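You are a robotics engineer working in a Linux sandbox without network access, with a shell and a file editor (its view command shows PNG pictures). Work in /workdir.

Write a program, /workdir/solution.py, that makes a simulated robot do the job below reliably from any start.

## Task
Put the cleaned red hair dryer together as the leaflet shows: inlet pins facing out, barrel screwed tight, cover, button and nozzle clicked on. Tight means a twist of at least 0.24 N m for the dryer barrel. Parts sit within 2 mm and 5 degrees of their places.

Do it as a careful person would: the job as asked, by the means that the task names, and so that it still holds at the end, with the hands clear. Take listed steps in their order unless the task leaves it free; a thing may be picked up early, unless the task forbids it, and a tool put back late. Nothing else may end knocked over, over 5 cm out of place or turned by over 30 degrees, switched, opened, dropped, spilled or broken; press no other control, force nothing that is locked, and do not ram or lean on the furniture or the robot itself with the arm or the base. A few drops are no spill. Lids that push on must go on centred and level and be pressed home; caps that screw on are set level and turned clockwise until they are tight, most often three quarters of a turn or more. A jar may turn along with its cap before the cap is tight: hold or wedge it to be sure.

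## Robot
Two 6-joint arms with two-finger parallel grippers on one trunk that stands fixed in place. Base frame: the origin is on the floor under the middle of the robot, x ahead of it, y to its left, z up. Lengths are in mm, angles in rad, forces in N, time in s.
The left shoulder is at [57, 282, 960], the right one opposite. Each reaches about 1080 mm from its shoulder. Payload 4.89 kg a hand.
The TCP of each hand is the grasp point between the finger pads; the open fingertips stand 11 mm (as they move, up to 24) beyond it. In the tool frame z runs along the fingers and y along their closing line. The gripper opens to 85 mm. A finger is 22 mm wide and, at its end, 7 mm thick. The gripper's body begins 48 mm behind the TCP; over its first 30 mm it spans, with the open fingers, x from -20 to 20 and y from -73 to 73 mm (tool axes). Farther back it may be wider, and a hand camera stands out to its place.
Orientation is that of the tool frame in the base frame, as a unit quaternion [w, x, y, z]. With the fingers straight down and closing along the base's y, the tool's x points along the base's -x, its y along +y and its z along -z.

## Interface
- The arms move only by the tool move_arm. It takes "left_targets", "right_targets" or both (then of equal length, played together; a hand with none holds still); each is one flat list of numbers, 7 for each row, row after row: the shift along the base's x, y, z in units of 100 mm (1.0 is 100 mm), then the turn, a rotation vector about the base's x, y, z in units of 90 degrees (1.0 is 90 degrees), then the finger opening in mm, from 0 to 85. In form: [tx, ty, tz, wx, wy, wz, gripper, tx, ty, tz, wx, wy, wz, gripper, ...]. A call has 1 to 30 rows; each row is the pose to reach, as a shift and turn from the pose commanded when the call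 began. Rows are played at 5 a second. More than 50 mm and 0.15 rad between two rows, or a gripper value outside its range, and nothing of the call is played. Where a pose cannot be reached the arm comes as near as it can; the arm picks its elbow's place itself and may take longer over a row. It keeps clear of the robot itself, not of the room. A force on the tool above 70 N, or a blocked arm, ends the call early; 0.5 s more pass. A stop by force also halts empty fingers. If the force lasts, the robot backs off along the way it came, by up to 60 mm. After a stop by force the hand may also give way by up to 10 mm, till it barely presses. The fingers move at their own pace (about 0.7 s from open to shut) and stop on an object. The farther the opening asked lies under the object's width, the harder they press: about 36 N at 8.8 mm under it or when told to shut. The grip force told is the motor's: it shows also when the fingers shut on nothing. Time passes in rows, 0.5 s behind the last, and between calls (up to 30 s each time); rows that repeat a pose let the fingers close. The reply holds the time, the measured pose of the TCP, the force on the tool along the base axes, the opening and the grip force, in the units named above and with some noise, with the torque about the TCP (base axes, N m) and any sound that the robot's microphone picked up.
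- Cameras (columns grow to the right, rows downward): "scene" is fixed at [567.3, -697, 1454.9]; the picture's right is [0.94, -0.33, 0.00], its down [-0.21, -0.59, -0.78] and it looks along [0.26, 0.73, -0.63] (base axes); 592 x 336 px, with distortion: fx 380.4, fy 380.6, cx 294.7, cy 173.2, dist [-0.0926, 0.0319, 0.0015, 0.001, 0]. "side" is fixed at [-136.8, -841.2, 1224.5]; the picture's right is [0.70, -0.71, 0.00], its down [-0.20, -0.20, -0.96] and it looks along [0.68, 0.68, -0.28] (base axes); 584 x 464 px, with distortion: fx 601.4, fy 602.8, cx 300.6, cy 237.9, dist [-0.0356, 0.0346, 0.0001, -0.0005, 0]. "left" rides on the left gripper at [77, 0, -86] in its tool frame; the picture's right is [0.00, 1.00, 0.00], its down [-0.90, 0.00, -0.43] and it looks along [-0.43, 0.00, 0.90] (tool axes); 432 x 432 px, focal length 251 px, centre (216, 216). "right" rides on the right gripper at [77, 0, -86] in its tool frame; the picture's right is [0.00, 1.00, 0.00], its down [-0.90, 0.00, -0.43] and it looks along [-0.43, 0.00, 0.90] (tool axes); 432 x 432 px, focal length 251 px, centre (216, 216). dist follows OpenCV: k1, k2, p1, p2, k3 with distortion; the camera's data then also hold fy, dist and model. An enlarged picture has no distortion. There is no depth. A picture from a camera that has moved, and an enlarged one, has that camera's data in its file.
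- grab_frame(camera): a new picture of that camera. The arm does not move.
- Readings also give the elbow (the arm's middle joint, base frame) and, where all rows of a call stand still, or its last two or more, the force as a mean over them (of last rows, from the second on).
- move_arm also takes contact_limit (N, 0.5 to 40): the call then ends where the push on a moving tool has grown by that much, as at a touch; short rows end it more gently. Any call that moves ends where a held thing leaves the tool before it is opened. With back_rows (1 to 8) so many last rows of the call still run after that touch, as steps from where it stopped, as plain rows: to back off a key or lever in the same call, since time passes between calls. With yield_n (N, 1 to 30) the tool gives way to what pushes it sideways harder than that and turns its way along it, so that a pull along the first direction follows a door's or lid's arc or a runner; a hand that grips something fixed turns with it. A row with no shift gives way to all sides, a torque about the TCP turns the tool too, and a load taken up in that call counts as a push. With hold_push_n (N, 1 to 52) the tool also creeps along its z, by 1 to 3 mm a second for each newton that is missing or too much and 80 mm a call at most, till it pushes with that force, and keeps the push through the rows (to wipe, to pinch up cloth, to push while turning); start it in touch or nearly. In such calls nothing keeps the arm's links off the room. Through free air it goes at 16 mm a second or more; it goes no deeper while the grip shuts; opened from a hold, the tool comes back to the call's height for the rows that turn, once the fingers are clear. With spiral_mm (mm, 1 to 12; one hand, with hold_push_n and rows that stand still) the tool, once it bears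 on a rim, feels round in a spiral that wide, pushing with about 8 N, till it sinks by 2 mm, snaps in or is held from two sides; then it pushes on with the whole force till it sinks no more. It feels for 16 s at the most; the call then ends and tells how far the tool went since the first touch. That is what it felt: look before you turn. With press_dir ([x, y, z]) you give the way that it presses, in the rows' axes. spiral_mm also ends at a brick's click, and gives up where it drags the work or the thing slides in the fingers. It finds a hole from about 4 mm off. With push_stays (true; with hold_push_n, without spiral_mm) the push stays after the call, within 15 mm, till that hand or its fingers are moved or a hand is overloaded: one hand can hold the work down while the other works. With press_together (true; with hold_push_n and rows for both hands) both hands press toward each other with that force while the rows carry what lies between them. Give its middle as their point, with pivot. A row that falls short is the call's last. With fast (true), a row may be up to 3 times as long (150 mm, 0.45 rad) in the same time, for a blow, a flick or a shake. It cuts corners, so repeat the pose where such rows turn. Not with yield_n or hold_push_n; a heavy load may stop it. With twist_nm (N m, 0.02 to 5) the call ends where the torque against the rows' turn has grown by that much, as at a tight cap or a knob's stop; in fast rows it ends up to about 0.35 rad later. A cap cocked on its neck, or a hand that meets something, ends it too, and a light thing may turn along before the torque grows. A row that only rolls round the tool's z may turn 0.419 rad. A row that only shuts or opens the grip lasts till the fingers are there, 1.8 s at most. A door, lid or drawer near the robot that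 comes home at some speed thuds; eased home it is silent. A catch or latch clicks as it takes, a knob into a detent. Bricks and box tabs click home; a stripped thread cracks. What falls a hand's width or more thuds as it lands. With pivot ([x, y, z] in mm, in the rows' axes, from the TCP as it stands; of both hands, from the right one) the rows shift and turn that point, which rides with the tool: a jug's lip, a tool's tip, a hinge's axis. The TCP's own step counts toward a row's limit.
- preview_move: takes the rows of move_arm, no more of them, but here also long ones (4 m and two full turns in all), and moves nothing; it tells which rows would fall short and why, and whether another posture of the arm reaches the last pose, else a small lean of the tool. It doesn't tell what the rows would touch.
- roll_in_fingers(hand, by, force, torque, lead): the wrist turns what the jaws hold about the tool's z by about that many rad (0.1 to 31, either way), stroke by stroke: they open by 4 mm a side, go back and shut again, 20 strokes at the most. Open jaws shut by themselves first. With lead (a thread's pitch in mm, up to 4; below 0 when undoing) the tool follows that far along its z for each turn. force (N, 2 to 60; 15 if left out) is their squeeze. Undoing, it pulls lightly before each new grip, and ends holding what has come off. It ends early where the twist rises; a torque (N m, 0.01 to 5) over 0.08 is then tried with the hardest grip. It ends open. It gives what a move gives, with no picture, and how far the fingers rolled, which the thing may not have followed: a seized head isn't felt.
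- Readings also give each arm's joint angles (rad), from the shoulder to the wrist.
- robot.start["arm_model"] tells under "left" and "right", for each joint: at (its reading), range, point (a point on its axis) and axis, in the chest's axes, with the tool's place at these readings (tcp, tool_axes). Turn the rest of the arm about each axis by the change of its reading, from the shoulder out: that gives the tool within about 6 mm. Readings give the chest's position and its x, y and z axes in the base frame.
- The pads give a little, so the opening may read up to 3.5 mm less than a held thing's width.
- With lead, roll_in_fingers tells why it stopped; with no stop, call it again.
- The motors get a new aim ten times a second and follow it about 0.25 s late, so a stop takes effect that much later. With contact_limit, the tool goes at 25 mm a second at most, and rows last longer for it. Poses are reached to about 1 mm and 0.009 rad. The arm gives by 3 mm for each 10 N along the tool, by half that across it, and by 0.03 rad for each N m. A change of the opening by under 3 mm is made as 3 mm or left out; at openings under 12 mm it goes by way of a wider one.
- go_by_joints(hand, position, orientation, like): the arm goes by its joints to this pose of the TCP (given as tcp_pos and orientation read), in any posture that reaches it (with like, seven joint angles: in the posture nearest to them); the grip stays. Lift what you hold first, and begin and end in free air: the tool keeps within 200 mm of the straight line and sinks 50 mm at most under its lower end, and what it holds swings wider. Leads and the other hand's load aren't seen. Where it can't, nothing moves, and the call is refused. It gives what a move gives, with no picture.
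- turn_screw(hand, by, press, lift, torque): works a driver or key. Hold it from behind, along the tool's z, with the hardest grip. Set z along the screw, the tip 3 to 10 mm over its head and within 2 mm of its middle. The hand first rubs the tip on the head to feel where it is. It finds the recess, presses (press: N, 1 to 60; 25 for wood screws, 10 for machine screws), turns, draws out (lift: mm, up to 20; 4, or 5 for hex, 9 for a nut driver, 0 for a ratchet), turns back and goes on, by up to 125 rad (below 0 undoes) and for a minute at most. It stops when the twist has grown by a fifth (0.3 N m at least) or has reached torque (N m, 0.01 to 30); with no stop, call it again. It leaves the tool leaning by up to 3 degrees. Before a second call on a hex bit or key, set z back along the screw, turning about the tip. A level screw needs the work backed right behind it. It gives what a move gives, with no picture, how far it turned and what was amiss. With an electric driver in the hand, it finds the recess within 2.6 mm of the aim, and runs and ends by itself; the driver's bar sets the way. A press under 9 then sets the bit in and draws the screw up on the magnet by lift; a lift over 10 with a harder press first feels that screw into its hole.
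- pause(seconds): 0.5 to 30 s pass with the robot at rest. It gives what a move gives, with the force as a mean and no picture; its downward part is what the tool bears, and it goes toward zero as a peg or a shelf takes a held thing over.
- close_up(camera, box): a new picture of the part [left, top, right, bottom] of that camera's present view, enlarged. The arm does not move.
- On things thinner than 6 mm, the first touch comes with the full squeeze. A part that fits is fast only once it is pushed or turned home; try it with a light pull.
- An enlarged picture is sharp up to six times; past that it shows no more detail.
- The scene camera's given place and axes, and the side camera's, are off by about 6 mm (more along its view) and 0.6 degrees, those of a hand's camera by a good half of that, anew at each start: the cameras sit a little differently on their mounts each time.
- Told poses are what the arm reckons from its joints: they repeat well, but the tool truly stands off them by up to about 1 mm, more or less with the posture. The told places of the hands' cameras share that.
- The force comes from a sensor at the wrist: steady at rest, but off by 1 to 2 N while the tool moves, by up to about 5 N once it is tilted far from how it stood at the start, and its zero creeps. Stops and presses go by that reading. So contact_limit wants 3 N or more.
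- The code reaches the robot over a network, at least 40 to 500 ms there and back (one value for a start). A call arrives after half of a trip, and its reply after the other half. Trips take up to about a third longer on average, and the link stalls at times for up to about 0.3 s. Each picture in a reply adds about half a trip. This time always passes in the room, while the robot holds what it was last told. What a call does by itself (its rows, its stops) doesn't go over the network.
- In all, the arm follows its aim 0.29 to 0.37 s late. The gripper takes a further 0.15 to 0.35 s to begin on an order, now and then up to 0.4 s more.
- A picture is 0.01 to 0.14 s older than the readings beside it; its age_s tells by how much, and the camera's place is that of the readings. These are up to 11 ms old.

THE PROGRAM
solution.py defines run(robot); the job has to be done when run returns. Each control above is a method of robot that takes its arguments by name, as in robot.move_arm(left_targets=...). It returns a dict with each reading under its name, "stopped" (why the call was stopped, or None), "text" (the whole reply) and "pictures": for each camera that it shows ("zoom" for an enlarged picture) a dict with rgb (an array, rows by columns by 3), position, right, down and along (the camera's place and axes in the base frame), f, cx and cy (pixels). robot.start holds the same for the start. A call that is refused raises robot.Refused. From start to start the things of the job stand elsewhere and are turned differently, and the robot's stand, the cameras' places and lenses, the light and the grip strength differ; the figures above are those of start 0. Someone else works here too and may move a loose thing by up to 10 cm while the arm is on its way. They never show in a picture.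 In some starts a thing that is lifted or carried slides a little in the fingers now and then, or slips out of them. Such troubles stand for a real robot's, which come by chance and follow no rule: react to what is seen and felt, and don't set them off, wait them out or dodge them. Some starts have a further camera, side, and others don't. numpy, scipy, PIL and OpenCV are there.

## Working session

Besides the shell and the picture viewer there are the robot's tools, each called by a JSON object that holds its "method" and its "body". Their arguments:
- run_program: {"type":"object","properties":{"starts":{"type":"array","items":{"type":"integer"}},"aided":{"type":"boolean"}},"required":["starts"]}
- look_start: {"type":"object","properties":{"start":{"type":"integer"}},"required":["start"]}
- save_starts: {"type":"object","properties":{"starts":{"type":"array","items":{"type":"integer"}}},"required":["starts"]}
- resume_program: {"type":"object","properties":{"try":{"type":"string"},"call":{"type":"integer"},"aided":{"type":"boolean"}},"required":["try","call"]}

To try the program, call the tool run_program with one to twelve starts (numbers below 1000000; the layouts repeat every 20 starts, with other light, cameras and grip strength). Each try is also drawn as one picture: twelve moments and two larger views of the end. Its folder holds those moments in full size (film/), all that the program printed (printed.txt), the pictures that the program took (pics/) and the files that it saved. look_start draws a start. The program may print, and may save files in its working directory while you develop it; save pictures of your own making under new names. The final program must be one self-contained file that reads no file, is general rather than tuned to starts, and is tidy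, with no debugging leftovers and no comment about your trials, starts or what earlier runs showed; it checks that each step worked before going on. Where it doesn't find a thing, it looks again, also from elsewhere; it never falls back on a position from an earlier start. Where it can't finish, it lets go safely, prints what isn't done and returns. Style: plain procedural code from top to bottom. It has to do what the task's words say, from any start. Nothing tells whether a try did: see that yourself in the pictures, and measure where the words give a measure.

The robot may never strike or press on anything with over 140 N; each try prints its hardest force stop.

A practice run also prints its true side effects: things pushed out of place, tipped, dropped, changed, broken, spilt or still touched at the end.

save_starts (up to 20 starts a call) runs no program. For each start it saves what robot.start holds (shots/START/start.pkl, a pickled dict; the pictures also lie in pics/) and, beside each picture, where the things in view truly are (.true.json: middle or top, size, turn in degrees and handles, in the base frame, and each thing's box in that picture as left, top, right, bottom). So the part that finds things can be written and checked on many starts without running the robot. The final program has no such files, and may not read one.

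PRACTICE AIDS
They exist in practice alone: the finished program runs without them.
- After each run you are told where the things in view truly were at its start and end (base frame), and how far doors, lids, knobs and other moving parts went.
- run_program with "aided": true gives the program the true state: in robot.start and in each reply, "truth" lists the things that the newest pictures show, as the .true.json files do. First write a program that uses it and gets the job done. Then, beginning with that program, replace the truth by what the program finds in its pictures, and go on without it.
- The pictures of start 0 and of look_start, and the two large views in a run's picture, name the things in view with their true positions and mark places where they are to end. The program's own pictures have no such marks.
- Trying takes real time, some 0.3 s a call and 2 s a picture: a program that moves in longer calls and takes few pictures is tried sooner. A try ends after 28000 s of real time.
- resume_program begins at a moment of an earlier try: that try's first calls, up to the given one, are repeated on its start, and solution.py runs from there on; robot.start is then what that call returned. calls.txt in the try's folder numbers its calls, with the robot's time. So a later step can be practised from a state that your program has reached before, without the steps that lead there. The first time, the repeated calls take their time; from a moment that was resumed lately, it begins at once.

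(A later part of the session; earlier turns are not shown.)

{"method": "run_program", "body": {"starts": [338,340,341,342,343,344,345,346]}}

```text
start 338: the program ran to its end; ended at 1075 s after 544 calls; force stops 0; side effects: none; picture: runs/041_start338/film.png
truly, at the start (base frame, mm): lint filter middle [698.0, 188.0, 747.0], turned 102.0 degrees; hair guard middle [805.0, 480.0, 756.0], turned -7.0 degrees; fan wheel middle [961.0, 475.0, 761.0], turned 67.0 degrees; dryer motor middle [944.0, 309.0, 770.0], turned 171.0 degrees; heater coil middle [874.0, 232.0, 785.0], turned -81.0 degrees; heat sleeve middle [913.0, 172.0, 787.0], turned -90.0 degrees; front grille middle [817.0, -38.0, 762.0], turned -78.0 degrees; heat switch middle [978.0, -105.0, 758.0], turned -92.0 degrees; fan switch middle [695.0, -67.0, 758.0], turned -119.0 degrees; cord inlet middle [829.0, -148.0, 765.0], turned 143.0 degrees; dryer barrel middle [890.0, 69.0, 784.0], turned 98.0 degrees; dryer nozzle middle [913.0, -103.0, 785.0], turned -90.0 degrees; handle cover middle [892.0, -256.0, 755.0], turned 151.0 degrees; cool button middle [641.0, -206.0, 746.0], turned 37.0 degrees; yellow t-shirt middle [853.0, -435.0, 775.0], its own corners (two of the hem, then the upper outer ends) [[773.0, -429.0, 742.0], [852.0, -410.0, 741.0], [870.0, -534.0, 741.0], [793.0, -362.0, 743.0]], the middle of its top edge [946.0, -487.0, 742.0], 18% lying open; dryer housing middle [790.0, 111.0, 781.0], turned -90.0 degrees
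truly, at the end (base frame, mm): lint filter middle [791.0, 174.0, 763.0], turned 101.0 degrees; hair guard middle [791.0, 174.0, 776.0], turned -107.0 degrees; fan wheel middle [791.0, 174.0, 792.0], turned 23.0 degrees; dryer motor middle [791.0, 174.0, 822.0], turned 171.0 degrees; heater coil middle [790.0, 174.0, 845.0], turned -75.0 degrees; heat sleeve middle [791.0, 174.0, 847.0], turned -89.0 degrees; front grille middle [791.0, 175.0, 906.0], turned -50.0 degrees; heat switch middle [791.0, 95.0, 782.0], turned -90.0 degrees; fan switch middle [791.0, 63.0, 782.0], turned -90.0 degrees; cord inlet middle [791.0, 28.0, 777.0], turned -90.0 degrees; dryer barrel middle [791.0, 175.0, 851.0], turned -61.0 degrees; dryer nozzle middle [791.0, 175.0, 923.0], turned -90.0 degrees; handle cover middle [791.0, 73.0, 792.0], turned -90.0 degrees; cool button middle [790.0, 118.0, 800.0], turned 35.0 degrees
something is in the way of the dryer nozzle
something is in the way of the dryer nozzle
something is in the way of the dryer nozzle
The hair dryer is put together.

start 340: the program ran to its end; ended at 1232 s after 606 calls; force stops 0; side effects: none; picture: runs/041_start340/film.png
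truly, at the start (base frame, mm): lint filter middle [691.0, 144.0, 747.0], turned 92.0 degrees; hair guard middle [809.0, 409.0, 757.0], turned 178.0 degrees; fan wheel middle [981.0, 462.0, 757.0], turned -42.0 degrees; dryer motor middle [905.0, 330.0, 770.0], turned -90.0 degrees; heater coil middle [883.0, 234.0, 785.0], turned -38.0 degrees; heat sleeve middle [918.0, 162.0, 787.0], turned -173.0 degrees; front grille middle [905.0, -12.0, 762.0], turned -90.0 degrees; heat switch middle [709.0, -111.0, 758.0], turned 39.0 degrees; fan switch middle [854.0, -57.0, 770.0], turned 0.0 degrees; cord inlet middle [850.0, -152.0, 765.0], turned 100.0 degrees; dryer barrel middle [913.0, 80.0, 803.0], turned -90.0 degrees; dryer nozzle middle [913.0, -103.0, 785.0], turned -90.0 degrees; handle cover middle [862.0, -263.0, 755.0], turned 26.0 degrees; cool button middle [697.0, -253.0, 746.0], turned 98.0 degrees; dryer housing middle [790.0, 111.0, 781.0], turned -90.0 degrees
truly, at the end (base frame, mm): lint filter middle [791.0, 174.0, 763.0], turned 90.0 degrees; hair guard middle [790.0, 175.0, 776.0], turned 171.0 degrees; fan wheel middle [790.0, 175.0, 792.0], turned -49.0 degrees; dryer motor middle [790.0, 174.0, 822.0], turned -89.0 degrees; heater coil middle [790.0, 174.0, 845.0], turned -30.0 degrees; heat sleeve middle [791.0, 174.0, 847.0], turned 146.0 degrees; front grille middle [790.0, 174.0, 906.0], turned -101.0 degrees; heat switch middle [791.0, 94.0, 782.0], turned -90.0 degrees; fan switch middle [791.0, 62.0, 782.0], turned 90.0 degrees; cord inlet middle [791.0, 27.0, 777.0], turned -90.0 degrees; dryer barrel middle [790.0, 174.0, 851.0], turned -57.0 degrees; dryer nozzle middle [790.0, 174.0, 923.0], turned -89.0 degrees; handle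 cover middle [790.0, 72.0, 792.0], turned -89.0 degrees; cool button middle [790.0, 117.0, 800.0], turned 98.0 degrees
the dryer barrel is not where it was
the left arm was stopped: stopped in row 6 (left hand): the held thing left the tool; the commanded pose is no
The hair dryer is put together.

start 341: the program ran to its end; ended at 1093 s after 513 calls; force stops 0; side effects: none; picture: runs/041_start341/film.png
truly, at the start (base frame, mm): lint filter middle [812.0, 268.0, 759.0], turned 89.0 degrees; hair guard middle [767.0, 409.0, 757.0], turned -106.0 degrees; fan wheel middle [967.0, 421.0, 760.0], turned 154.0 degrees; dryer motor middle [905.0, 280.0, 770.0], turned -90.0 degrees; heater coil middle [884.0, 199.0, 785.0], turned 149.0 degrees; heat sleeve middle [909.0, 107.0, 787.0], turned -11.0 degrees; front grille middle [945.0, -69.0, 762.0], turned 158.0 degrees; heat switch middle [857.0, -306.0, 758.0], turned 151.0 degrees; fan switch middle [685.0, -138.0, 758.0], turned 64.0 degrees; cord inlet middle [946.0, -240.0, 765.0], turned -1.0 degrees; dryer barrel middle [913.0, 30.0, 803.0], turned -90.0 degrees; dryer nozzle middle [913.0, -153.0, 785.0], turned -90.0 degrees; handle cover middle [814.0, -139.0, 761.0], turned -77.0 degrees; cool button middle [840.0, -226.0, 758.0], turned -48.0 degrees; dryer housing middle [790.0, 61.0, 781.0], turned -90.0 degrees; dryer board middle [845.0, 75.0, 759.0], turned -90.0 degrees
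truly, at the end (base frame, mm): lint filter middle [791.0, 125.0, 763.0], turned 90.0 degrees; hair guard middle [791.0, 125.0, 776.0], turned -112.0 degrees; fan wheel middle [790.0, 126.0, 792.0], turned 153.0 degrees; dryer motor middle [791.0, 125.0, 822.0], turned -120.0 degrees; heater coil middle [791.0, 126.0, 845.0], turned 150.0 degrees; heat sleeve middle [790.0, 126.0, 847.0], turned 21.0 degrees; front grille middle [790.0, 125.0, 906.0], turned -175.0 degrees; heat switch middle [790.0, 45.0, 782.0], turned -90.0 degrees; fan switch middle [791.0, 14.0, 782.0], turned 90.0 degrees; cord inlet middle [791.0, -21.0, 777.0], turned -90.0 degrees; dryer barrel middle [790.0, 125.0, 851.0], turned 117.0 degrees; dryer nozzle middle [790.0, 125.0, 923.0], turned 91.0 degrees; handle cover middle [790.0, 23.0, 792.0], turned -90.0 degrees; cool button middle [790.0, 68.0, 800.0], turned -54.0 degrees
The hair dryer is put together.

start 342: the program ran to its end; ended at 1119 s after 568 calls; force stops 0; side effects: none; picture: runs/041_start342/film.png
truly, at the start (base frame, mm): lint filter middle [723.0, 174.0, 757.0], turned -115.0 degrees; hair guard middle [810.0, 318.0, 757.0], turned 2.0 degrees; fan wheel middle [873.0, 395.0, 757.0], turned -84.0 degrees; dryer motor middle [909.0, 243.0, 770.0], turned 100.0 degrees; heater coil middle [857.0, 156.0, 785.0], turned -175.0 degrees; heat sleeve middle [881.0, 77.0, 787.0], turned -176.0 degrees; front grille middle [905.0, -112.0, 762.0], turned -90.0 degrees; heat switch middle [760.0, -150.0, 770.0], turned -90.0 degrees; fan switch middle [697.0, -180.0, 758.0], turned -3.0 degrees; cord inlet middle [721.0, -354.0, 753.0], turned 126.0 degrees; dryer barrel middle [913.0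, -20.0, 803.0], turned -90.0 degrees; dryer nozzle middle [846.0, -376.0, 773.0], turned 80.0 degrees; handle cover middle [825.0, -220.0, 761.0], turned -90.0 degrees; cool button middle [938.0, -315.0, 758.0], turned 18.0 degrees; dryer housing middle [790.0, 11.0, 781.0], turned -90.0 degrees
truly, at the end (base frame, mm): lint filter middle [791.0, 75.0, 763.0], turned -122.0 degrees; hair guard middle [791.0, 75.0, 776.0], turned 2.0 degrees; fan wheel middle [791.0, 75.0, 792.0], turned 169.0 degrees; dryer motor middle [790.0, 74.0, 822.0], turned 99.0 degrees; heater coil middle [790.0, 75.0, 845.0], turned -165.0 degrees; heat sleeve middle [790.0, 75.0, 847.0], turned -168.0 degrees; front grille middle [791.0, 75.0, 906.0], turned -89.0 degrees; heat switch middle [791.0, -5.0, 782.0], turned -90.0 degrees; fan switch middle [791.0, -37.0, 782.0], turned 90.0 degrees; cord inlet middle [791.0, -72.0, 777.0], turned -90.0 degrees; dryer barrel middle [791.0, 75.0, 851.0], turned 122.0 degrees; dryer nozzle middle [791.0, 75.0, 923.0], turned 91.0 degrees; handle cover middle [791.0, -27.0, 792.0], turned -90.0 degrees; cool button middle [791.0, 18.0, 800.0], turned 22.0 degrees
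the right arm was stopped: stopped in row 19 (right hand): the held thing left the tool; the commanded pose is
the right arm was stopped: stopped in row 6 (right hand): the held thing left the tool; the commanded pose is
The hair dryer is put together.

start 343: the program ran to its end; ended at 1083 s after 469 calls; force stops 0; side effects: none; picture: runs/041_start343/film.png
truly, at the start (base frame, mm): lint filter middle [749.0, 198.0, 759.0], turned -93.0 degrees; hair guard middle [786.0, 370.0, 757.0], turned 105.0 degrees; fan wheel middle [881.0, 365.0, 762.0], turned 5.0 degrees; dryer motor middle [883.0, 227.0, 770.0], turned 89.0 degrees; heater coil middle [843.0, 152.0, 785.0], turned 71.0 degrees; heat sleeve middle [902.0, 96.0, 787.0], turned -90.0 degrees; front grille middle [905.0, -112.0, 762.0], turned -90.0 degrees; heat switch middle [888.0, -174.0, 770.0], turned 160.0 degrees; fan switch middle [812.0, -204.0, 770.0], turned -76.0 degrees; cord inlet middle [811.0, -351.0, 753.0], turned -76.0 degrees; dryer barrel middle [913.0, -20.0, 803.0], turned -90.0 degrees; dryer nozzle middle [1035.0, -282.0, 762.0], turned -78.0 degrees; handle cover middle [681.0, -241.0, 749.0], turned -112.0 degrees; cool button middle [868.0, -278.0, 758.0], turned 138.0 degrees; dryer housing middle [790.0, 11.0, 781.0], turned -90.0 degrees
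truly, at the end (base frame, mm): lint filter middle [790.0, 75.0, 763.0], turned -91.0 degrees; hair guard middle [790.0, 75.0, 776.0], turned 91.0 degrees; fan wheel middle [790.0, 75.0, 792.0], turned -1.0 degrees; dryer motor middle [790.0, 75.0, 822.0], turned 89.0 degrees; heater coil middle [789.0, 75.0, 845.0], turned 75.0 degrees; heat sleeve middle [790.0, 75.0, 847.0], turned -89.0 degrees; front grille middle [790.0, 75.0, 906.0], turned -89.0 degrees; heat switch middle [791.0, -5.0, 782.0], turned -90.0 degrees; fan switch middle [791.0, -37.0, 782.0], turned 90.0 degrees; cord inlet middle [791.0, -72.0, 777.0], turned -90.0 degrees; dryer barrel middle [790.0, 75.0, 851.0], turned 126.0 degrees; dryer nozzle middle [790.0, 75.0, 923.0], turned -90.0 degrees; handle cover middle [790.0, -27.0, 792.0], turned -90.0 degrees; cool button middle [790.0, 18.0, 800.0], turned 143.0 degrees
The hair dryer is put together.

start 344: the program ran to its end; ended at 1397 s after 610 calls; force stops 0; side effects: none; picture: runs/041_start344/film.png
truly, at the start (base frame, mm): lint filter middle [692.0, 190.0, 747.0], turned -1.0 degrees; hair guard middle [785.0, 382.0, 757.0], turned 28.0 degrees; fan wheel middle [966.0, 381.0, 761.0], turned 69.0 degrees; dryer motor middle [820.0, 214.0, 770.0], turned -2.0 degrees; heater coil middle [924.0, 234.0, 785.0], turned -74.0 degrees; heat sleeve middle [939.0, 153.0, 787.0], turned -163.0 degrees; front grille middle [937.0, -64.0, 762.0], turned -52.0 degrees; heat switch middle [784.0, -101.0, 770.0], turned -179.0 degrees; fan switch middle [854.0, -322.0, 758.0], turned -3.0 degrees; cord inlet middle [933.0, -248.0, 765.0], turned -14.0 degrees; dryer barrel middle [913.0, 30.0, 803.0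], turned -90.0 degrees; dryer nozzle middle [819.0, -164.0, 785.0], turned -170.0 degrees; handle cover middle [662.0, -92.0, 749.0], turned 81.0 degrees; cool button middle [774.0, -314.0, 747.0], turned -146.0 degrees; dryer housing middle [790.0, 61.0, 781.0], turned -90.0 degrees
truly, at the end (base frame, mm): lint filter middle [790.0, 125.0, 763.0], turned 0.0 degrees; hair guard middle [790.0, 125.0, 776.0], turned 16.0 degrees; fan wheel middle [790.0, 125.0, 792.0], turned 54.0 degrees; dryer motor middle [789.0, 125.0, 822.0], turned -29.0 degrees; heater coil middle [789.0, 125.0, 845.0], turned -60.0 degrees; heat sleeve middle [789.0, 125.0, 847.0], turned -162.0 degrees; front grille middle [790.0, 125.0, 906.0], turned -34.0 degrees; heat switch middle [791.0, 45.0, 782.0], turned -90.0 degrees; fan switch middle [791.0, 13.0, 782.0], turned 90.0 degrees; cord inlet middle [791.0, -22.0, 777.0], turned -90.0 degrees; dryer barrel middle [790.0, 125.0, 851.0], turned 105.0 degrees; dryer nozzle middle [789.0, 125.0, 923.0], turned 90.0 degrees; handle cover middle [790.0, 23.0, 792.0], turned -90.0 degrees; cool button middle [790.0, 68.0, 800.0], turned -71.0 degrees
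the fingers did not close on the cool button
The hair dryer is put together.

start 345: the program ran to its end; ended at 1256 s after 570 calls; force stops 0; side effects: none; picture: runs/041_start345/film.png
truly, at the start (base frame, mm): lint filter middle [801.0, 284.0, 759.0], turned 156.0 degrees; hair guard middle [811.0, 437.0, 754.0], turned -99.0 degrees; fan wheel middle [932.0, 440.0, 758.0], turned 101.0 degrees; dryer motor middle [905.0, 280.0, 770.0], turned -90.0 degrees; heater coil middle [856.0, 209.0, 785.0], turned 88.0 degrees; heat sleeve middle [913.0, 122.0, 787.0], turned -90.0 degrees; front grille middle [905.0, -62.0, 762.0], turned -90.0 degrees; heat switch middle [944.0, -125.0, 770.0], turned 117.0 degrees; fan switch middle [910.0, -328.0, 758.0], turned -112.0 degrees; cord inlet middle [893.0, -295.0, 753.0], turned 161.0 degrees; dryer barrel middle [898.0, 37.0, 784.0], turned -2.0 degrees; dryer nozzle middle [999.0, -200.0, 773.0], turned -103.0 degrees; handle cover middle [666.0, -178.0, 749.0], turned -47.0 degrees; cool button middle [818.0, -308.0, 746.0], turned -49.0 degrees; dryer housing middle [790.0, 61.0, 781.0], turned -90.0 degrees; dryer board middle [845.0, 75.0, 759.0], turned -90.0 degrees
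truly, at the end (base frame, mm): lint filter middle [790.0, 124.0, 763.0], turned 154.0 degrees; hair guard middle [790.0, 125.0, 776.0], turned 172.0 degrees; fan wheel middle [790.0, 124.0, 792.0], turned 17.0 degrees; dryer motor middle [790.0, 124.0, 822.0], turned -89.0 degrees; heater coil middle [790.0, 124.0, 845.0], turned 90.0 degrees; heat sleeve middle [790.0, 125.0, 847.0], turned -89.0 degrees; front grille middle [790.0, 124.0, 906.0], turned -56.0 degrees; heat switch middle [791.0, 44.0, 782.0], turned 90.0 degrees; fan switch middle [791.0, 12.0, 782.0], turned -90.0 degrees; cord inlet middle [791.0, -22.0, 777.0], turned -90.0 degrees; dryer barrel middle [790.0, 124.0, 851.0], turned -21.0 degrees; dryer nozzle middle [790.0, 124.0, 923.0], turned -90.0 degrees; handle cover middle [790.0, 22.0, 792.0], turned -90.0 degrees; cool button middle [790.0, 67.0, 800.0], turned 13.0 degrees
The hair dryer is put together.

start 346: the program ran to its end; ended at 1242 s after 591 calls; force stops 1, the hardest at 70 N; side effects: none; picture: runs/041_start346/film.png
truly, at the start (base frame, mm): lint filter middle [743.0, 197.0, 759.0], turned 0.0 degrees; hair guard middle [773.0, 320.0, 757.0], turned -150.0 degrees; fan wheel middle [965.0, 388.0, 758.0], turned -142.0 degrees; dryer motor middle [905.0, 230.0, 770.0], turned -90.0 degrees; heater coil middle [955.0, 133.0, 785.0], turned -170.0 degrees; heat sleeve middle [913.0, 72.0, 787.0], turned -90.0 degrees; front grille middle [905.0, -112.0, 762.0], turned -90.0 degrees; heat switch middle [735.0, -171.0, 770.0], turned -117.0 degrees; fan switch middle [987.0, -308.0, 752.0], turned 128.0 degrees; cord inlet middle [688.0, -307.0, 753.0], turned -9.0 degrees; dryer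 barrel middle [913.0, -20.0, 803.0], turned -90.0 degrees; dryer nozzle middle [809.0, -371.0, 773.0], turned -120.0 degrees; handle cover middle [825.0, -220.0, 761.0], turned -90.0 degrees; cool button middle [915.0, -240.0, 758.0], turned -72.0 degrees
truly, at the end (base frame, mm): lint filter middle [790.0, 75.0, 763.0], turned 1.0 degrees; hair guard middle [790.0, 75.0, 776.0], turned -161.0 degrees; fan wheel middle [789.0, 74.0, 792.0], turned 147.0 degrees; dryer motor middle [789.0, 75.0, 822.0], turned -90.0 degrees; heater coil middle [789.0, 75.0, 845.0], turned -118.0 degrees; heat sleeve middle [789.0, 75.0, 847.0], turned -59.0 degrees; front grille middle [790.0, 75.0, 906.0], turned -90.0 degrees; heat switch middle [790.0, -5.0, 782.0], turned -89.0 degrees; fan switch middle [791.0, -37.0, 782.0], turned 90.0 degrees; cord inlet middle [791.0, -72.0, 777.0], turned -90.0 degrees; dryer barrel middle [790.0, 75.0, 851.0], turned 124.0 degrees; dryer nozzle middle [790.0, 75.0, 923.0], turned 90.0 degrees; handle cover middle [790.0, -27.0, 792.0], turned -89.0 degrees; cool button middle [790.0, 18.0, 800.0], turned -58.0 degrees
the dryer motor is no longer under the fingers
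The hair dryer is put together.
```

```bash
cd /workdir; echo 346; grep -n -B10 -A8 -E "  ! .*(70|overload|force on the tool (was|rose|above))|no longer under" runs/041_start346/log.txt | cut -c1-200 | head -70; grep -n "!" runs/041_start346/log.txt | cut -c1-160; echo 338;  awk '/== dryer nozzle/{p=1} p' runs/041_start338/log.txt | cut -c1-170 | head -5; grep -n -B12 -A3 "in the way" runs/041_start338/log.txt | cut -c1-170 | head -60
```

```text
346
136-301   616   feel 4.0 short -0.1  F [-0.2 -0.4  0.7]
137-306   624  held [ 0.3 -0.  35.3] z[-0.    0.01 -1.  ] y-130.8 moved [ 0.4 -0.  -1.5] 0.5 sure 0.56 w 14.0
138-307   624  measure_base sees housing [789.3  74.7 752.8] z[0. 0. 1.] y-89.6 True 0.68
139-309   630  feel 4.0 short 3.0 [-0.04 -0.24 29.98] F [-0.2 -0.1  1.6]
140-314   637   feel 4.0 short 5.4  F [-0.7  0.3  1.1]
141-316   639  touch 0 excess 0.4
142-316   639 == dryer motor
143-321   648  pose dryer motor [905.8 228.8 753.1] z[0. 0. 1.] y-0.3 0.72
144-321   648  take dryer motor left w 28.2 open 42.2 tool [905.8 228.8 792.1] z[-0. -0. -1.] y179.7 rest None cost 0.1
145-324   656   take sees [905.8 228.8 753.1] z[-0. -0.  1.] y-0.1 0.08
146:the dryer motor is no longer under the fingers
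147-324   656 empty left False 42.8
148-326   659 survey 1
149-357   680 search dryer motor [908.1 279.2 751.6] z[0. 0. 1.] y1.7 0.57 
150-357   680 == dryer motor
151-362   699  pose dryer motor [907.3 279.8 753.3] z[ 0. -0.  1.] y-0.1 0.73
152-362   699  take dryer motor left w 28.2 open 42.2 tool [907.3 279.8 792.3] z[-0.  0. -1.] y179.9 rest None cost 0.1
153-365   707   take sees [907.1 279.9 753.3] z[-0. -0.  1.] y0.7 0.76
154-367   711   feel 4.0 short -0.2  F [-0.4  0.   0.5]
--
244-559  1179  take dryer nozzle left w 56.4 open 70.4 tool [684.  145.2 772.6] z[-0.  0. -1.] y-140.1 rest None cost 0.5
245-562  1188   take sees [683.7 145.2 740.8] z[-0. -0.  1.] y40.0 0.75
246-564  1192   feel 4.0 short -0.5  F [ 0.2 -0.6  1. ]
247-569  1204  held [ 0.  -0.  30.8] z[ 0.01  0.   -1.  ] y-180.0 moved [ 0.3 -0.  -0.8] 0.1 sure 0.69 w 56.0
248-570  1204  measure_base sees dryer barrel [789.8  74.7 800.9] z[0. 0. 1.] y31.1 True 0.71
249-572  1209  feel 4.0 short 13.3 [ -0.03   0.27 148.28] F [ 0.6 -0.9  0.2]
250-573  1212  feel 40 short 15.2 [  0.6    0.61 140.17] F [-5.5  2.2 27.5]
251-578  1221   feel 4.0 short 9.2  F [-0.6 -0.3  0.8]
252-580  1224  touch 0 excess 4.15
253-583  1228   feel 4.0 short 9.3  F [-0.4 -0.3  1.3]
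254:584  1230     ! move_arm stopped in row 5 (left hand): the force on the tool passed its limit at 70 N (the readings are from after the  heard snap
255-586  1232   feel 4.0 short 5.4  F [-0.3  0.1  0.8]
256-588  1235  touch 45 excess 0.35
257-The hair dryer is put together.
258-591  1242 END 138.911831088
84:190   391     ! move_arm  heard snap
97:214   436     ! move_arm  heard snap
219:507  1063    ! roll_in_fingers the twist at the wrist rose to the torque asked for heard None
254:584  1230     ! move_arm stopped in row 5 (left hand): the force on the tool passed its limit at 70 N (the readings are from after the  heard snap
338
456   931 == dryer nozzle
461   944  pose dryer nozzle [ 912.9 -103.4  752.2] z[0. 0. 1.] y89.9 0.64
461   944  take dryer nozzle right w 66 open 80 tool [ 912.3 -103.4  813.7] z[ 0.17 -0.   -0.98] y179.9 rest 0 cost 0.8
463   951   take sees [ 913.  -103.3  751.8] z[-0.  0.  1.] y89.9 0.62
465   954   feel 4.0 short -0.4  F [-1.   0.3  1.3]
202-450   923  feel 4.0 short 2.9 [  0.07   1.99 143.94] F [0.5 0.2 1.3]
203-455   930   feel 4.0 short 5.2  F [ 0.1 -0.2  1.7]
204-456   931  touch 0 excess 0.17
205-456   931 == dryer nozzle
206-461   944  pose dryer nozzle [ 912.9 -103.4  752.2] z[0. 0. 1.] y89.9 0.64
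207-461   944  take dryer nozzle right w 66 open 80 tool [ 912.3 -103.4  813.7] z[ 0.17 -0.   -0.98] y179.9 rest 0 cost 0.8
208-463   951   take sees [ 913.  -103.3  751.8] z[-0.  0.  1.] y89.9 0.62
209-465   954   feel 4.0 short -0.4  F [-1.   0.3  1.3]
210-467   958  stand down
211-468   958   held [22.2 -1.3 59.7] z[-0.7  -0.   -0.72] y92.9 moved [12.  -1.3 -1.1] 34.1 sure 0.54 w 65.6
212-470   966   held [21.5 -1.4 62.1] z[-0.7  -0.   -0.71] y93.1 moved [-0.7 -0.1  2.5] 0.5 sure 0.51 w 65.6
213-471   969   feel 4.0 short 10.6 [  91.75 -109.13   -4.64] F [0.2 0.6 2. ]
214:something is in the way of the dryer nozzle
215-471   969 empty right True 65.6
216-472   970  stand down
217-473   970   held [10.   0.1 61.2] z[-0.18 -0.   -0.98] y89.8 moved [-11.5   1.6  -0.9] 34.3 sure 0.68 w 65.6
218-475   973   held [22.   0.1 59.8] z[-0.7  -0.   -0.72] y90.5 moved [12.   0.  -1.4] 33.7 sure 0.53 w 65.6
219-476   977   feel 4.0 short 17.4 [ 227.17 -113.9    -8.13] F [ 0.3 -0.3  0.3]
220:something is in the way of the dryer nozzle
221-476   977  stand down
222-477   977   held [22.3  0.1 59.5] z[-0.7  -0.   -0.72] y90.5 moved [ 0.3 -0.  -0.3] 0.1 sure 0.51 w 65.6
223-479   982   held [21.4 -0.6 62.3] z[-0.7  -0.   -0.71] y90.4 moved [-0.9 -0.8  2.8] 0.5 sure 0.53 w 65.6
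224-480   984   feel 4.0 short 10.5 [  -4.   -119.78   -4.53] F [0.8 0.  2.2]
225:something is in the way of the dryer nozzle
226-484   991 survey 1
227-516  1014 search dryer nozzle [696.  185.4 741.4] z[-0.01  0.01  1.  ] y113.0 0.54 
228-516  1014 == dryer nozzle
```

```bash
cd /workdir && wc -l src/*.py && cat dev/final.sh && cat dev/mk.sh && ls runs | tail -12
```

```text
    89 src/00_head.py
    82 src/10_mesh.py
   195 src/20_parts.py
   142 src/30_vision.py
   112 src/40_arm.py
   164 src/50_world.py
   308 src/55_search.py
   173 src/60_motion.py
   259 src/70_plan.py
   164 src/75_look.py
   357 src/80_handle.py
    99 src/90_main.py
  2144 total
#!/bin/bash
# the final build: no dev files, two blank lines between sections
cd /workdir
python3 - <<'P'
import glob
open('solution.py','w').write('\n\n\n'.join(open(f).read().strip('\n') for f in sorted(glob.glob('src/*.py')))+'\n')
P
python3 -m py_compile solution.py
#!/bin/bash
cd /workdir; cat "$@" > solution.py; python3 -m py_compile solution.py
039_start336
039_start338
039_start339
040_start336
041_start338
041_start340
041_start341
041_start342
041_start343
041_start344
041_start345
041_start346
```

```bash
cd /workdir && cat src/80_handle.py
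```

```text
# ---------------------------------------------------------------- handling parts

SQUEEZE = 9.0  # how far under a part's width the fingers are told to close
TIGHT, PITCH = 0.35, 4.0  # the twist for the barrel in N m, and its thread's lead
BORE_STEP = 43.0  # how far over its seat the barrel is when the narrow part of its bore meets the sleeve's top


def gripping(hand):
    return reading(hand, "width") > OPENING[hand] + 3


def check_grip(hand):
    if hand in HELD and not gripping(hand):
        raise Trouble(f"the {HELD[hand][0]} has slipped out of the fingers")


def feel_way(hand, goal, step=3.0, limit=4.0):
    """Goes toward the goal till the hand meets something; gives how far short of the goal it stopped."""
    way = unit(goal[:3, 3] - AIM[hand][:3, 3])
    play(hand, line(AIM[hand], goal, step), contact_limit=limit)
    check_grip(hand)
    return float((goal[:3, 3] - tool_pose(hand)[:3, 3]) @ way)


def move_straight(hand, goal, step=8.0):
    follow(hand, line(AIM[hand], goal, step))


def withdraw(hand, distance=45.0):
    """Draws the hand back along its fingers."""
    play(hand, line(AIM[hand], tool_pose(hand) @ shift(z=-distance), 8))


def take(plan, views):
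    """Goes over the part, looks once more, grips it and lifts it."""
    name, hand, grasp = plan["name"], plan["hand"], plan["grasp"]
    model, others = MODELS[name], screens_of(name, WHERE[name])
    FAILED.append(WHERE[name] @ plan["approach"])
    travel(hand, WHERE[name] @ plan["approach"] @ shift(z=-40), plan["opening"])
    view = picture_of(hand, skin_of(name))
    pose = fit(model, WHERE[name], views + [view] * 3, others, (1.2, 0.7, 0.4), (0.02,) * 3 + (100, 100, 0.5))
    edges = apply(pose, model["points"][outline(model, pose, view["eye"][:3, 3])])
    if screened(view, edges, others).mean() < 0.6 and agreement(model, pose, [view], others, 0.7) < 0.2:
        raise Trouble(f"the {name} is no longer under the fingers")
    WHERE[name] = pose
    move_straight(hand, pose @ plan["approach"] @ shift(z=-36))
    if feel_way(hand, pose @ plan["approach"], 4) > 3:
        raise Trouble(f"the fingers met something on their way to the {name}")
    set_fingers(hand, grasp["width"] - SQUEEZE)
    if abs(reading(hand, "width") - grasp["width"] + 0.5) > 3.5:
        set_fingers(hand, plan["opening"])
        raise Trouble(f"the fingers did not close on the {name}")
    held = inv(tool_pose(hand)) @ pose @ plan["approach"] @ inv(grasp["pose"])
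    HELD[hand] = name, shift(y=(inv(grasp["pose"]) - held)[1, 3]) @ held
    forget(name)
    FAILED.pop()
    LINK["heard"].clear()
    move_straight(hand, raised(hand, AIM[hand], AIM[hand][2, 3] + 22), 6)


def measure_held(hand):
    """Measures how the part sits in the fingers, where it may have swung or slid."""
    check_grip(hand)
    name, pose = HELD[hand]
    model, tool = MODELS[name], tool_pose(hand)
    view = seen_in(tool, picture_of(hand, skin_of(name, tool @ pose), 12))
    best, sure = pose, 0.25
    for k, (slide, swing) in enumerate([(0, 0), *product((0, 3, 8), (0, 8, -8, 16, -16, 26, -26))]):
        start = shift(z=slide) @ about((tip_length(OPENING[hand]) - 8) * Z, turn(Y, swing)) @ pose
        found = fit(model, start, [view], (), (3, 2) * (k > 0) + (1.1, 0.6, 0.4, 0.3), (0.3, 0.3, 0.3, 3, 1.5, 1))
        score = agreement(model, found, [view]) * (0.93 if k else 1)
        sure, best = max((sure, best), (score, found), key=lambda option: option[0])
        if sure > 0.62:
            break
    HELD[hand] = name, best


def measure_base(hand, base, least=0.2):
    """Measures, past the held part, just where an assembled one stands; gives whether that shows well enough."""
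    (name, held), model = HELD[hand], MODELS[base]
    others = screens_of(base, WHERE[base]) + [(MODELS[name], tool_pose(hand) @ held)]
    view = picture_of(hand, skin_of(base))
    best, sure = None, least
    for k, step in enumerate([np.zeros(3), *circle(2.5, 0, n=6)]):  # the two arms differ by a few mm
        found = fit(model, shift(*step) @ WHERE[base], [view], others, (1.5, 0.8, 0.4), (0.5, 0.5, 30, 1e6, 1e6, 1))
        score = agreement(model, found, [view], others) * (0.86 if k else 1)
        if score > sure:
            best, sure = levelled(found), score
        if sure > 0.56:
            break
    if best is not None and base == "housing":
        move_assembly(best @ inv(WHERE[base]))
    elif best is not None:
        WHERE[base] = best
    return best is not None


def let_go(hand, extra=10.0):
    name, pose = HELD.pop(hand)
    WHERE[name] = tool_pose(hand) @ pose
    set_fingers(hand, float(reading(hand, "width")) + extra)


def stand_down(hand, rest):
    """Sets what the hand holds down on a free spot, turned as rest says."""
    measure_held(hand)
    (name, held), width = HELD[hand], float(reading(hand, "width"))
    pose = choose_spot(hand, name, held, width, rest, free_spots(hand, []), relief(), -0.7)
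    if pose is None:
        raise Trouble(f"there is no free spot for the {name}")
    FAILED.append(shift(z=14) @ pose @ inv(held))
    travel(hand, FAILED[-1])
    measure_held(hand)
    if feel_way(hand, shift(z=-3) @ pose @ inv(HELD[hand][1]), 2) > 10:
        raise Trouble(f"something is in the way of the {name}")
    FAILED.pop()
    let_go(hand, 14)
    withdraw(hand)


def press(hand, force, rows=10, **options):
    play(hand, [AIM[hand]] * rows, hold_push_n=force, press_dir=[0, 0, -1], **options)


def drag(name):
    """Slides a part that the fingers can't get round to a better place, by pressing lightly on its top."""
    plan = plan_dragging(name)
    if plan is None:
        raise Trouble(f"the fingers have no way to take the {name}")
    hand, start, end = plan
    FAILED.append(end)
    travel(hand, shift(z=30) @ start, 0)
    if feel_way(hand, shift(z=-7) @ start) < 1:
        raise Trouble(f"the {name} is no longer under the fingers")
    way = shift(*end[:3, 3] - start[:3, 3])
    play(hand, line(AIM[hand], way @ AIM[hand], 4), hold_push_n=7, press_dir=[0, 0, -1])
    move_straight(hand, shift(z=30) @ tool_pose(hand))
    WHERE[name] = way @ WHERE[name]
    MEASURED.discard(name)


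def height_over(hand, seat):
    return (tool_pose(hand) @ HELD[hand][1])[2, 3] - seat[2, 3]


def lower_barrel(hand, seat):
    """Lowers the barrel over the loose sleeve onto its thread; gives whether it got there.

    It feels lightly for the way in, and is twisted to and fro where it sticks, since a hard push would wedge the
    sleeve in its bore.
    """
    snug = PARTS["dryer barrel"]["snug"]
    on_sleeve = placed(seat, (*WHERE["heat sleeve"][:2, 3], seat[2, 3] + BORE_STEP))
    for k, step in enumerate([np.zeros(3), np.zeros(3), *circle(0.7, 0, n=5)[[0, 2, 4, 1, 3]]]):
        tool = shift(*step) @ on_sleeve @ turn(Z, 7 * (k % 3)) @ inv(HELD[hand][1])
        feel_way(hand, shift(z=2) @ tool)
        if feel_way(hand, shift(z=-6) @ tool, 0.8) < 2:
            break
        measure_held(hand)
    else:
        press(hand, 8, 3, spiral_mm=2)
    for _ in range(4):
        feel_way(hand, shift(z=snug - 3) @ seat @ inv(HELD[hand][1]))
        if height_over(hand, seat) > snug + 1.5:
            twists = [about(AIM[hand][:3, 3], turn(Z, 20 * np.sin(k * np.pi / 8))) for k in range(1, 17)]
            play(hand, [twist @ AIM[hand] for twist in twists], hold_push_n=6, press_dir=[0, 0, -1])
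        if height_over(hand, seat) < snug + 1.5:
            return True
        measure_held(hand)
        move_straight(hand, shift(z=height_over(hand, seat) + 1.5) @ seat @ inv(HELD[hand][1]))
    return False


def lower_in(hand, seat):
    """Lowers the held part into its seat by feel; gives whether it got as deep as the fingers can take it."""
    name = HELD[hand][0]
    joint, snug, drop = (PARTS[name][key] for key in ("joint", "snug", "drop"))
    guided = guided_height(name)

    def lowered_to(level):
        return shift(z=level - height_over(hand, seat)) @ tool_pose(hand)

    feel_way(hand, shift(z=drop - 3) @ seat @ inv(HELD[hand][1]))
    if height_over(hand, seat) > snug + 1.5:
        measure_held(hand)
    if height_over(hand, seat) > snug + 1.5:
        feel_way(hand, lowered_to(drop - 3), 3, 12)
    if height_over(hand, seat) > guided:
        press(hand, 15, 3, spiral_mm=2.5)
        check_grip(hand)
    if height_over(hand, seat) > guided:
        return False
    if joint == "push" and height_over(hand, seat) > drop + 1:
        feel_way(hand, lowered_to(drop), 2, 30)
    if joint == "click":
        feel_way(hand, lowered_to(-13), 2, 40)
    return True


def touch_top(hand, name, force=0.0):
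    """Touches the top of a part in its seat, first pressing on it with the force; gives how far it stands too high."""
    point, opening = PARTS[name]["top"]
    down = about(AIM[hand][:3, 3], align(AIM[hand][:3, 2], -Z)) @ AIM[hand]
    home = placed(down, apply(seat_poses(name)[0], point) + tip_length(opening) * Z)
    over = shift(z=max(0.0, skin_of(name)[:, 2].max() - apply(seat_poses(name)[0], point)[2]) + 6) @ home
    move_straight(hand, shift(z=max(0.0, over[2, 3] - tool_pose(hand)[2, 3])) @ tool_pose(hand))
    follow(hand, line(AIM[hand], over, 8) + [over] * 3, opening)
    if feel_way(hand, shift(z=-5) @ home, 2) > 1 and force:
        press(hand, force)
        move_straight(hand, shift(z=4) @ tool_pose(hand), 4)
        feel_way(hand, shift(z=-5) @ home, 2)
    excess = tool_pose(hand)[2, 3] - home[2, 3]
    WHERE[name] = placed(levelled(WHERE[name]), seat_poses(name)[0][:3, 3] + excess * Z)
    if 0 < opening < 15:  # so that the fingers don't take along what stands between them
        set_fingers(hand, 18)
    move_straight(hand, over)
    return excess


def turn_barrel(hand, name, sense):
    """Turns the barrel stroke by stroke, on (1) or off (-1); gives whether the twist has risen to tight."""
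    place = PARTS[name]["pinches"][0]
    down = about(AIM[hand][:3, 3], align(AIM[hand][:3, 2], -Z)) @ AIM[hand]
    tool = placed(down, (*seat_poses(name)[0][:2, 3], WHERE[name][2, 3] + place["anchor"][2] + 12))
    set_fingers(hand, place["width"] + 12)
    move_straight(hand, tool)
    for _ in range(3):
        reply = act("roll_in_fingers", hand=hand, by=8 * sense, force=30, torque=TIGHT + (sense < 0),
                    lead=PITCH * sense)
        if reply["stopped"]:
            break
    AIM[hand] = tool_pose(hand)
    set_fingers(hand, place["width"] + 12)
    move_straight(hand, tool)
    return "torque asked" in str(reply["stopped"])


def has_clicked():
    return any("snap" in sound or "click" in sound for sound in LINK["heard"])


def make_fast(hand, name):
    """Finishes the joint of a part that was just let go in its seat; gives whether it now sits right."""
    joint = PARTS[name]["joint"]
    if joint == "screw":
        if turn_barrel(hand, name, 1) and abs(touch_top(hand, name)) < 1.8:
            return True
        turn_barrel(hand, name, -1)
        return False
    for force in dict(loose=(0, 15), push=(25, 45), click=(0, 45, 52))[joint]:
        excess = touch_top(hand, name, force)
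        if not -3 < excess < guided_height(name) + 1:
            return False
        if excess < 1.4 and (joint != "click" or has_clicked()):
            return True
    return excess < (3 if joint == "click" and has_clicked() else 1.8)


def pins_face_out(name):
    pose = WHERE[name]
    view = close_view(name, [], sign_normal(name, pose))
    pose = fit(MODELS[name], pose, [view], screens_of(name, pose), (1.2, 0.7, 0.4), (0.5, 0.5, 30, 1e6, 1e6, 3))
    contrast = sign_strength(name, pose, [view]) or 0.0
    return contrast > PARTS[name]["sign"][2] and angle(sign_normal(name, pose), WHERE["housing"][:3, 0]) < 10


def finish(hand, name):
    """Makes fast a part that stands in its seat under the hand, and checks it; gives whether it is in."""
    if not make_fast(hand, name) or (name == "cord inlet" and not pins_face_out(name)):
        return False
    WHERE[name] = placed(WHERE[name], seat_poses(name)[0][:3, 3])
    ASSEMBLED.append(name)
    return True


def reach_over(name):
    """Brings an empty hand over a part that stands in its seat; gives that hand."""
    grasp = next(g for g in grasps(name) if g["fitting"])
    for hand in HANDS:
        choice = choose_seat(hand, name, inv(grasp["pose"]), grasp["width"], 30, relief([name, *ASSEMBLED]))
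        if choice:
            height = max(30, rise_over_seat(name)) + 15
            travel(hand, shift(z=height) @ seat_poses(name)[choice[1]] @ grasp["pose"], grasp["width"] + 10)
            return hand
    raise Trouble(f"no hand gets over the {name}")


def hover_pose(hand, over, aside):
    """A pose near the given one from which the camera sees the seat past the held part, with a clear way back."""
    maps, width = relief(), float(reading(hand, "width"))
    for back, up in product((aside, 15, 0), (0, 15, 30)):
        above = shift(z=up) @ over
        way = line(above, above @ shift(x=-back), 10)
        if all(clearance(hand, pose, width, maps, HELD[hand], 6) >= 4 for pose in way):
            return way[-1]
    raise Trouble(f"the {hand} hand has no room over the seat of the {HELD[hand][0]}")


def fit_in(hand):
    """Carries the held part over its seat, measures both, lowers it in, makes it fast and checks it."""
    name, width = HELD[hand][0], float(reading(hand, "width"))
    rise = rise_over_seat(name)
    choice = choose_seat(hand, name, HELD[hand][1], width, rise, relief(ASSEMBLED))
    if choice is None:
        raise Trouble(f"the {hand} arm does not get the {name} to its seat")

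    def goal(height):
        return shift(z=height) @ seat_poses(name)[choice[1]] @ inv(HELD[hand][1])

    for attempt in range(3):
        travel(hand, hover_pose(hand, goal(rise + 20), 40 - 5 * attempt))
        measure_held(hand)
        if angle(goal(0)[:3, 2], -Z) > 14 or not posture(hand, goal(rise + 4)):
            raise Trouble(f"the {name} has swung in the fingers")
        if not measure_base(hand, PARTS[name]["base"]):
            if attempt < 2:
                continue
            MEASURED.discard("housing")
            raise Trouble(f"the seat of the {name} is not where it was")
        if name == "dryer barrel" and not measure_base(hand, "heat sleeve", 0.45):
            ASSEMBLED.remove("heat sleeve")
            forget("heat sleeve")
            raise Trouble("the heat sleeve is no longer in its place")
        over = goal(max(rise + 12, AIM[hand][2, 3] - goal(0)[2, 3]))
        follow(hand, line(AIM[hand], over, 15) + line(over, goal(rise + 4), 6))
        if (lower_barrel if name == "dryer barrel" else lower_in)(hand, seat_poses(name)[choice[1]]):
            break
        move_straight(hand, shift(z=goal(rise + 15)[2, 3] - AIM[hand][2, 3]) @ AIM[hand])
    else:
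        raise Trouble(f"the {name} does not go into its seat")
    play(hand, [shift(z=0.3) @ tool_pose(hand)] * 2)
    let_go(hand, 8)
    if not finish(hand, name):
        raise Trouble(f"the {name} does not sit right")


def empty_hand(hand):
    """Sets down whatever the hand still holds, as gently as it can be done, and lifts the hand into free air."""
    if hand in HELD and gripping(hand):
        play(hand, line(AIM[hand], raised(hand, AIM[hand], AIM[hand][2, 3] + 30), 8))
        as_held = align((tool_pose(hand) @ HELD[hand][1])[2, :3], Z)
        for rest in (np.eye(4), as_held):
            try:
                return stand_down(hand, rest)
            except Trouble as trouble:
                print(trouble)
        if gripping(hand):
            play(hand, line(AIM[hand], placed(AIM[hand], (*AIM[hand][:2, 3], ROOM["table"])), 10), contact_limit=5)
            let_go(hand)
    if hand in HELD:
        name, held = HELD.pop(hand)
        FALLEN[name] = middle_of(name, tool_pose(hand) @ held)
    if AIM[hand][2, 3] < ROOM["table"] + 200:
        withdraw(hand, 35)
        play(hand, line(AIM[hand], raised(hand, AIM[hand], ROOM["table"] + 200), 15))
```

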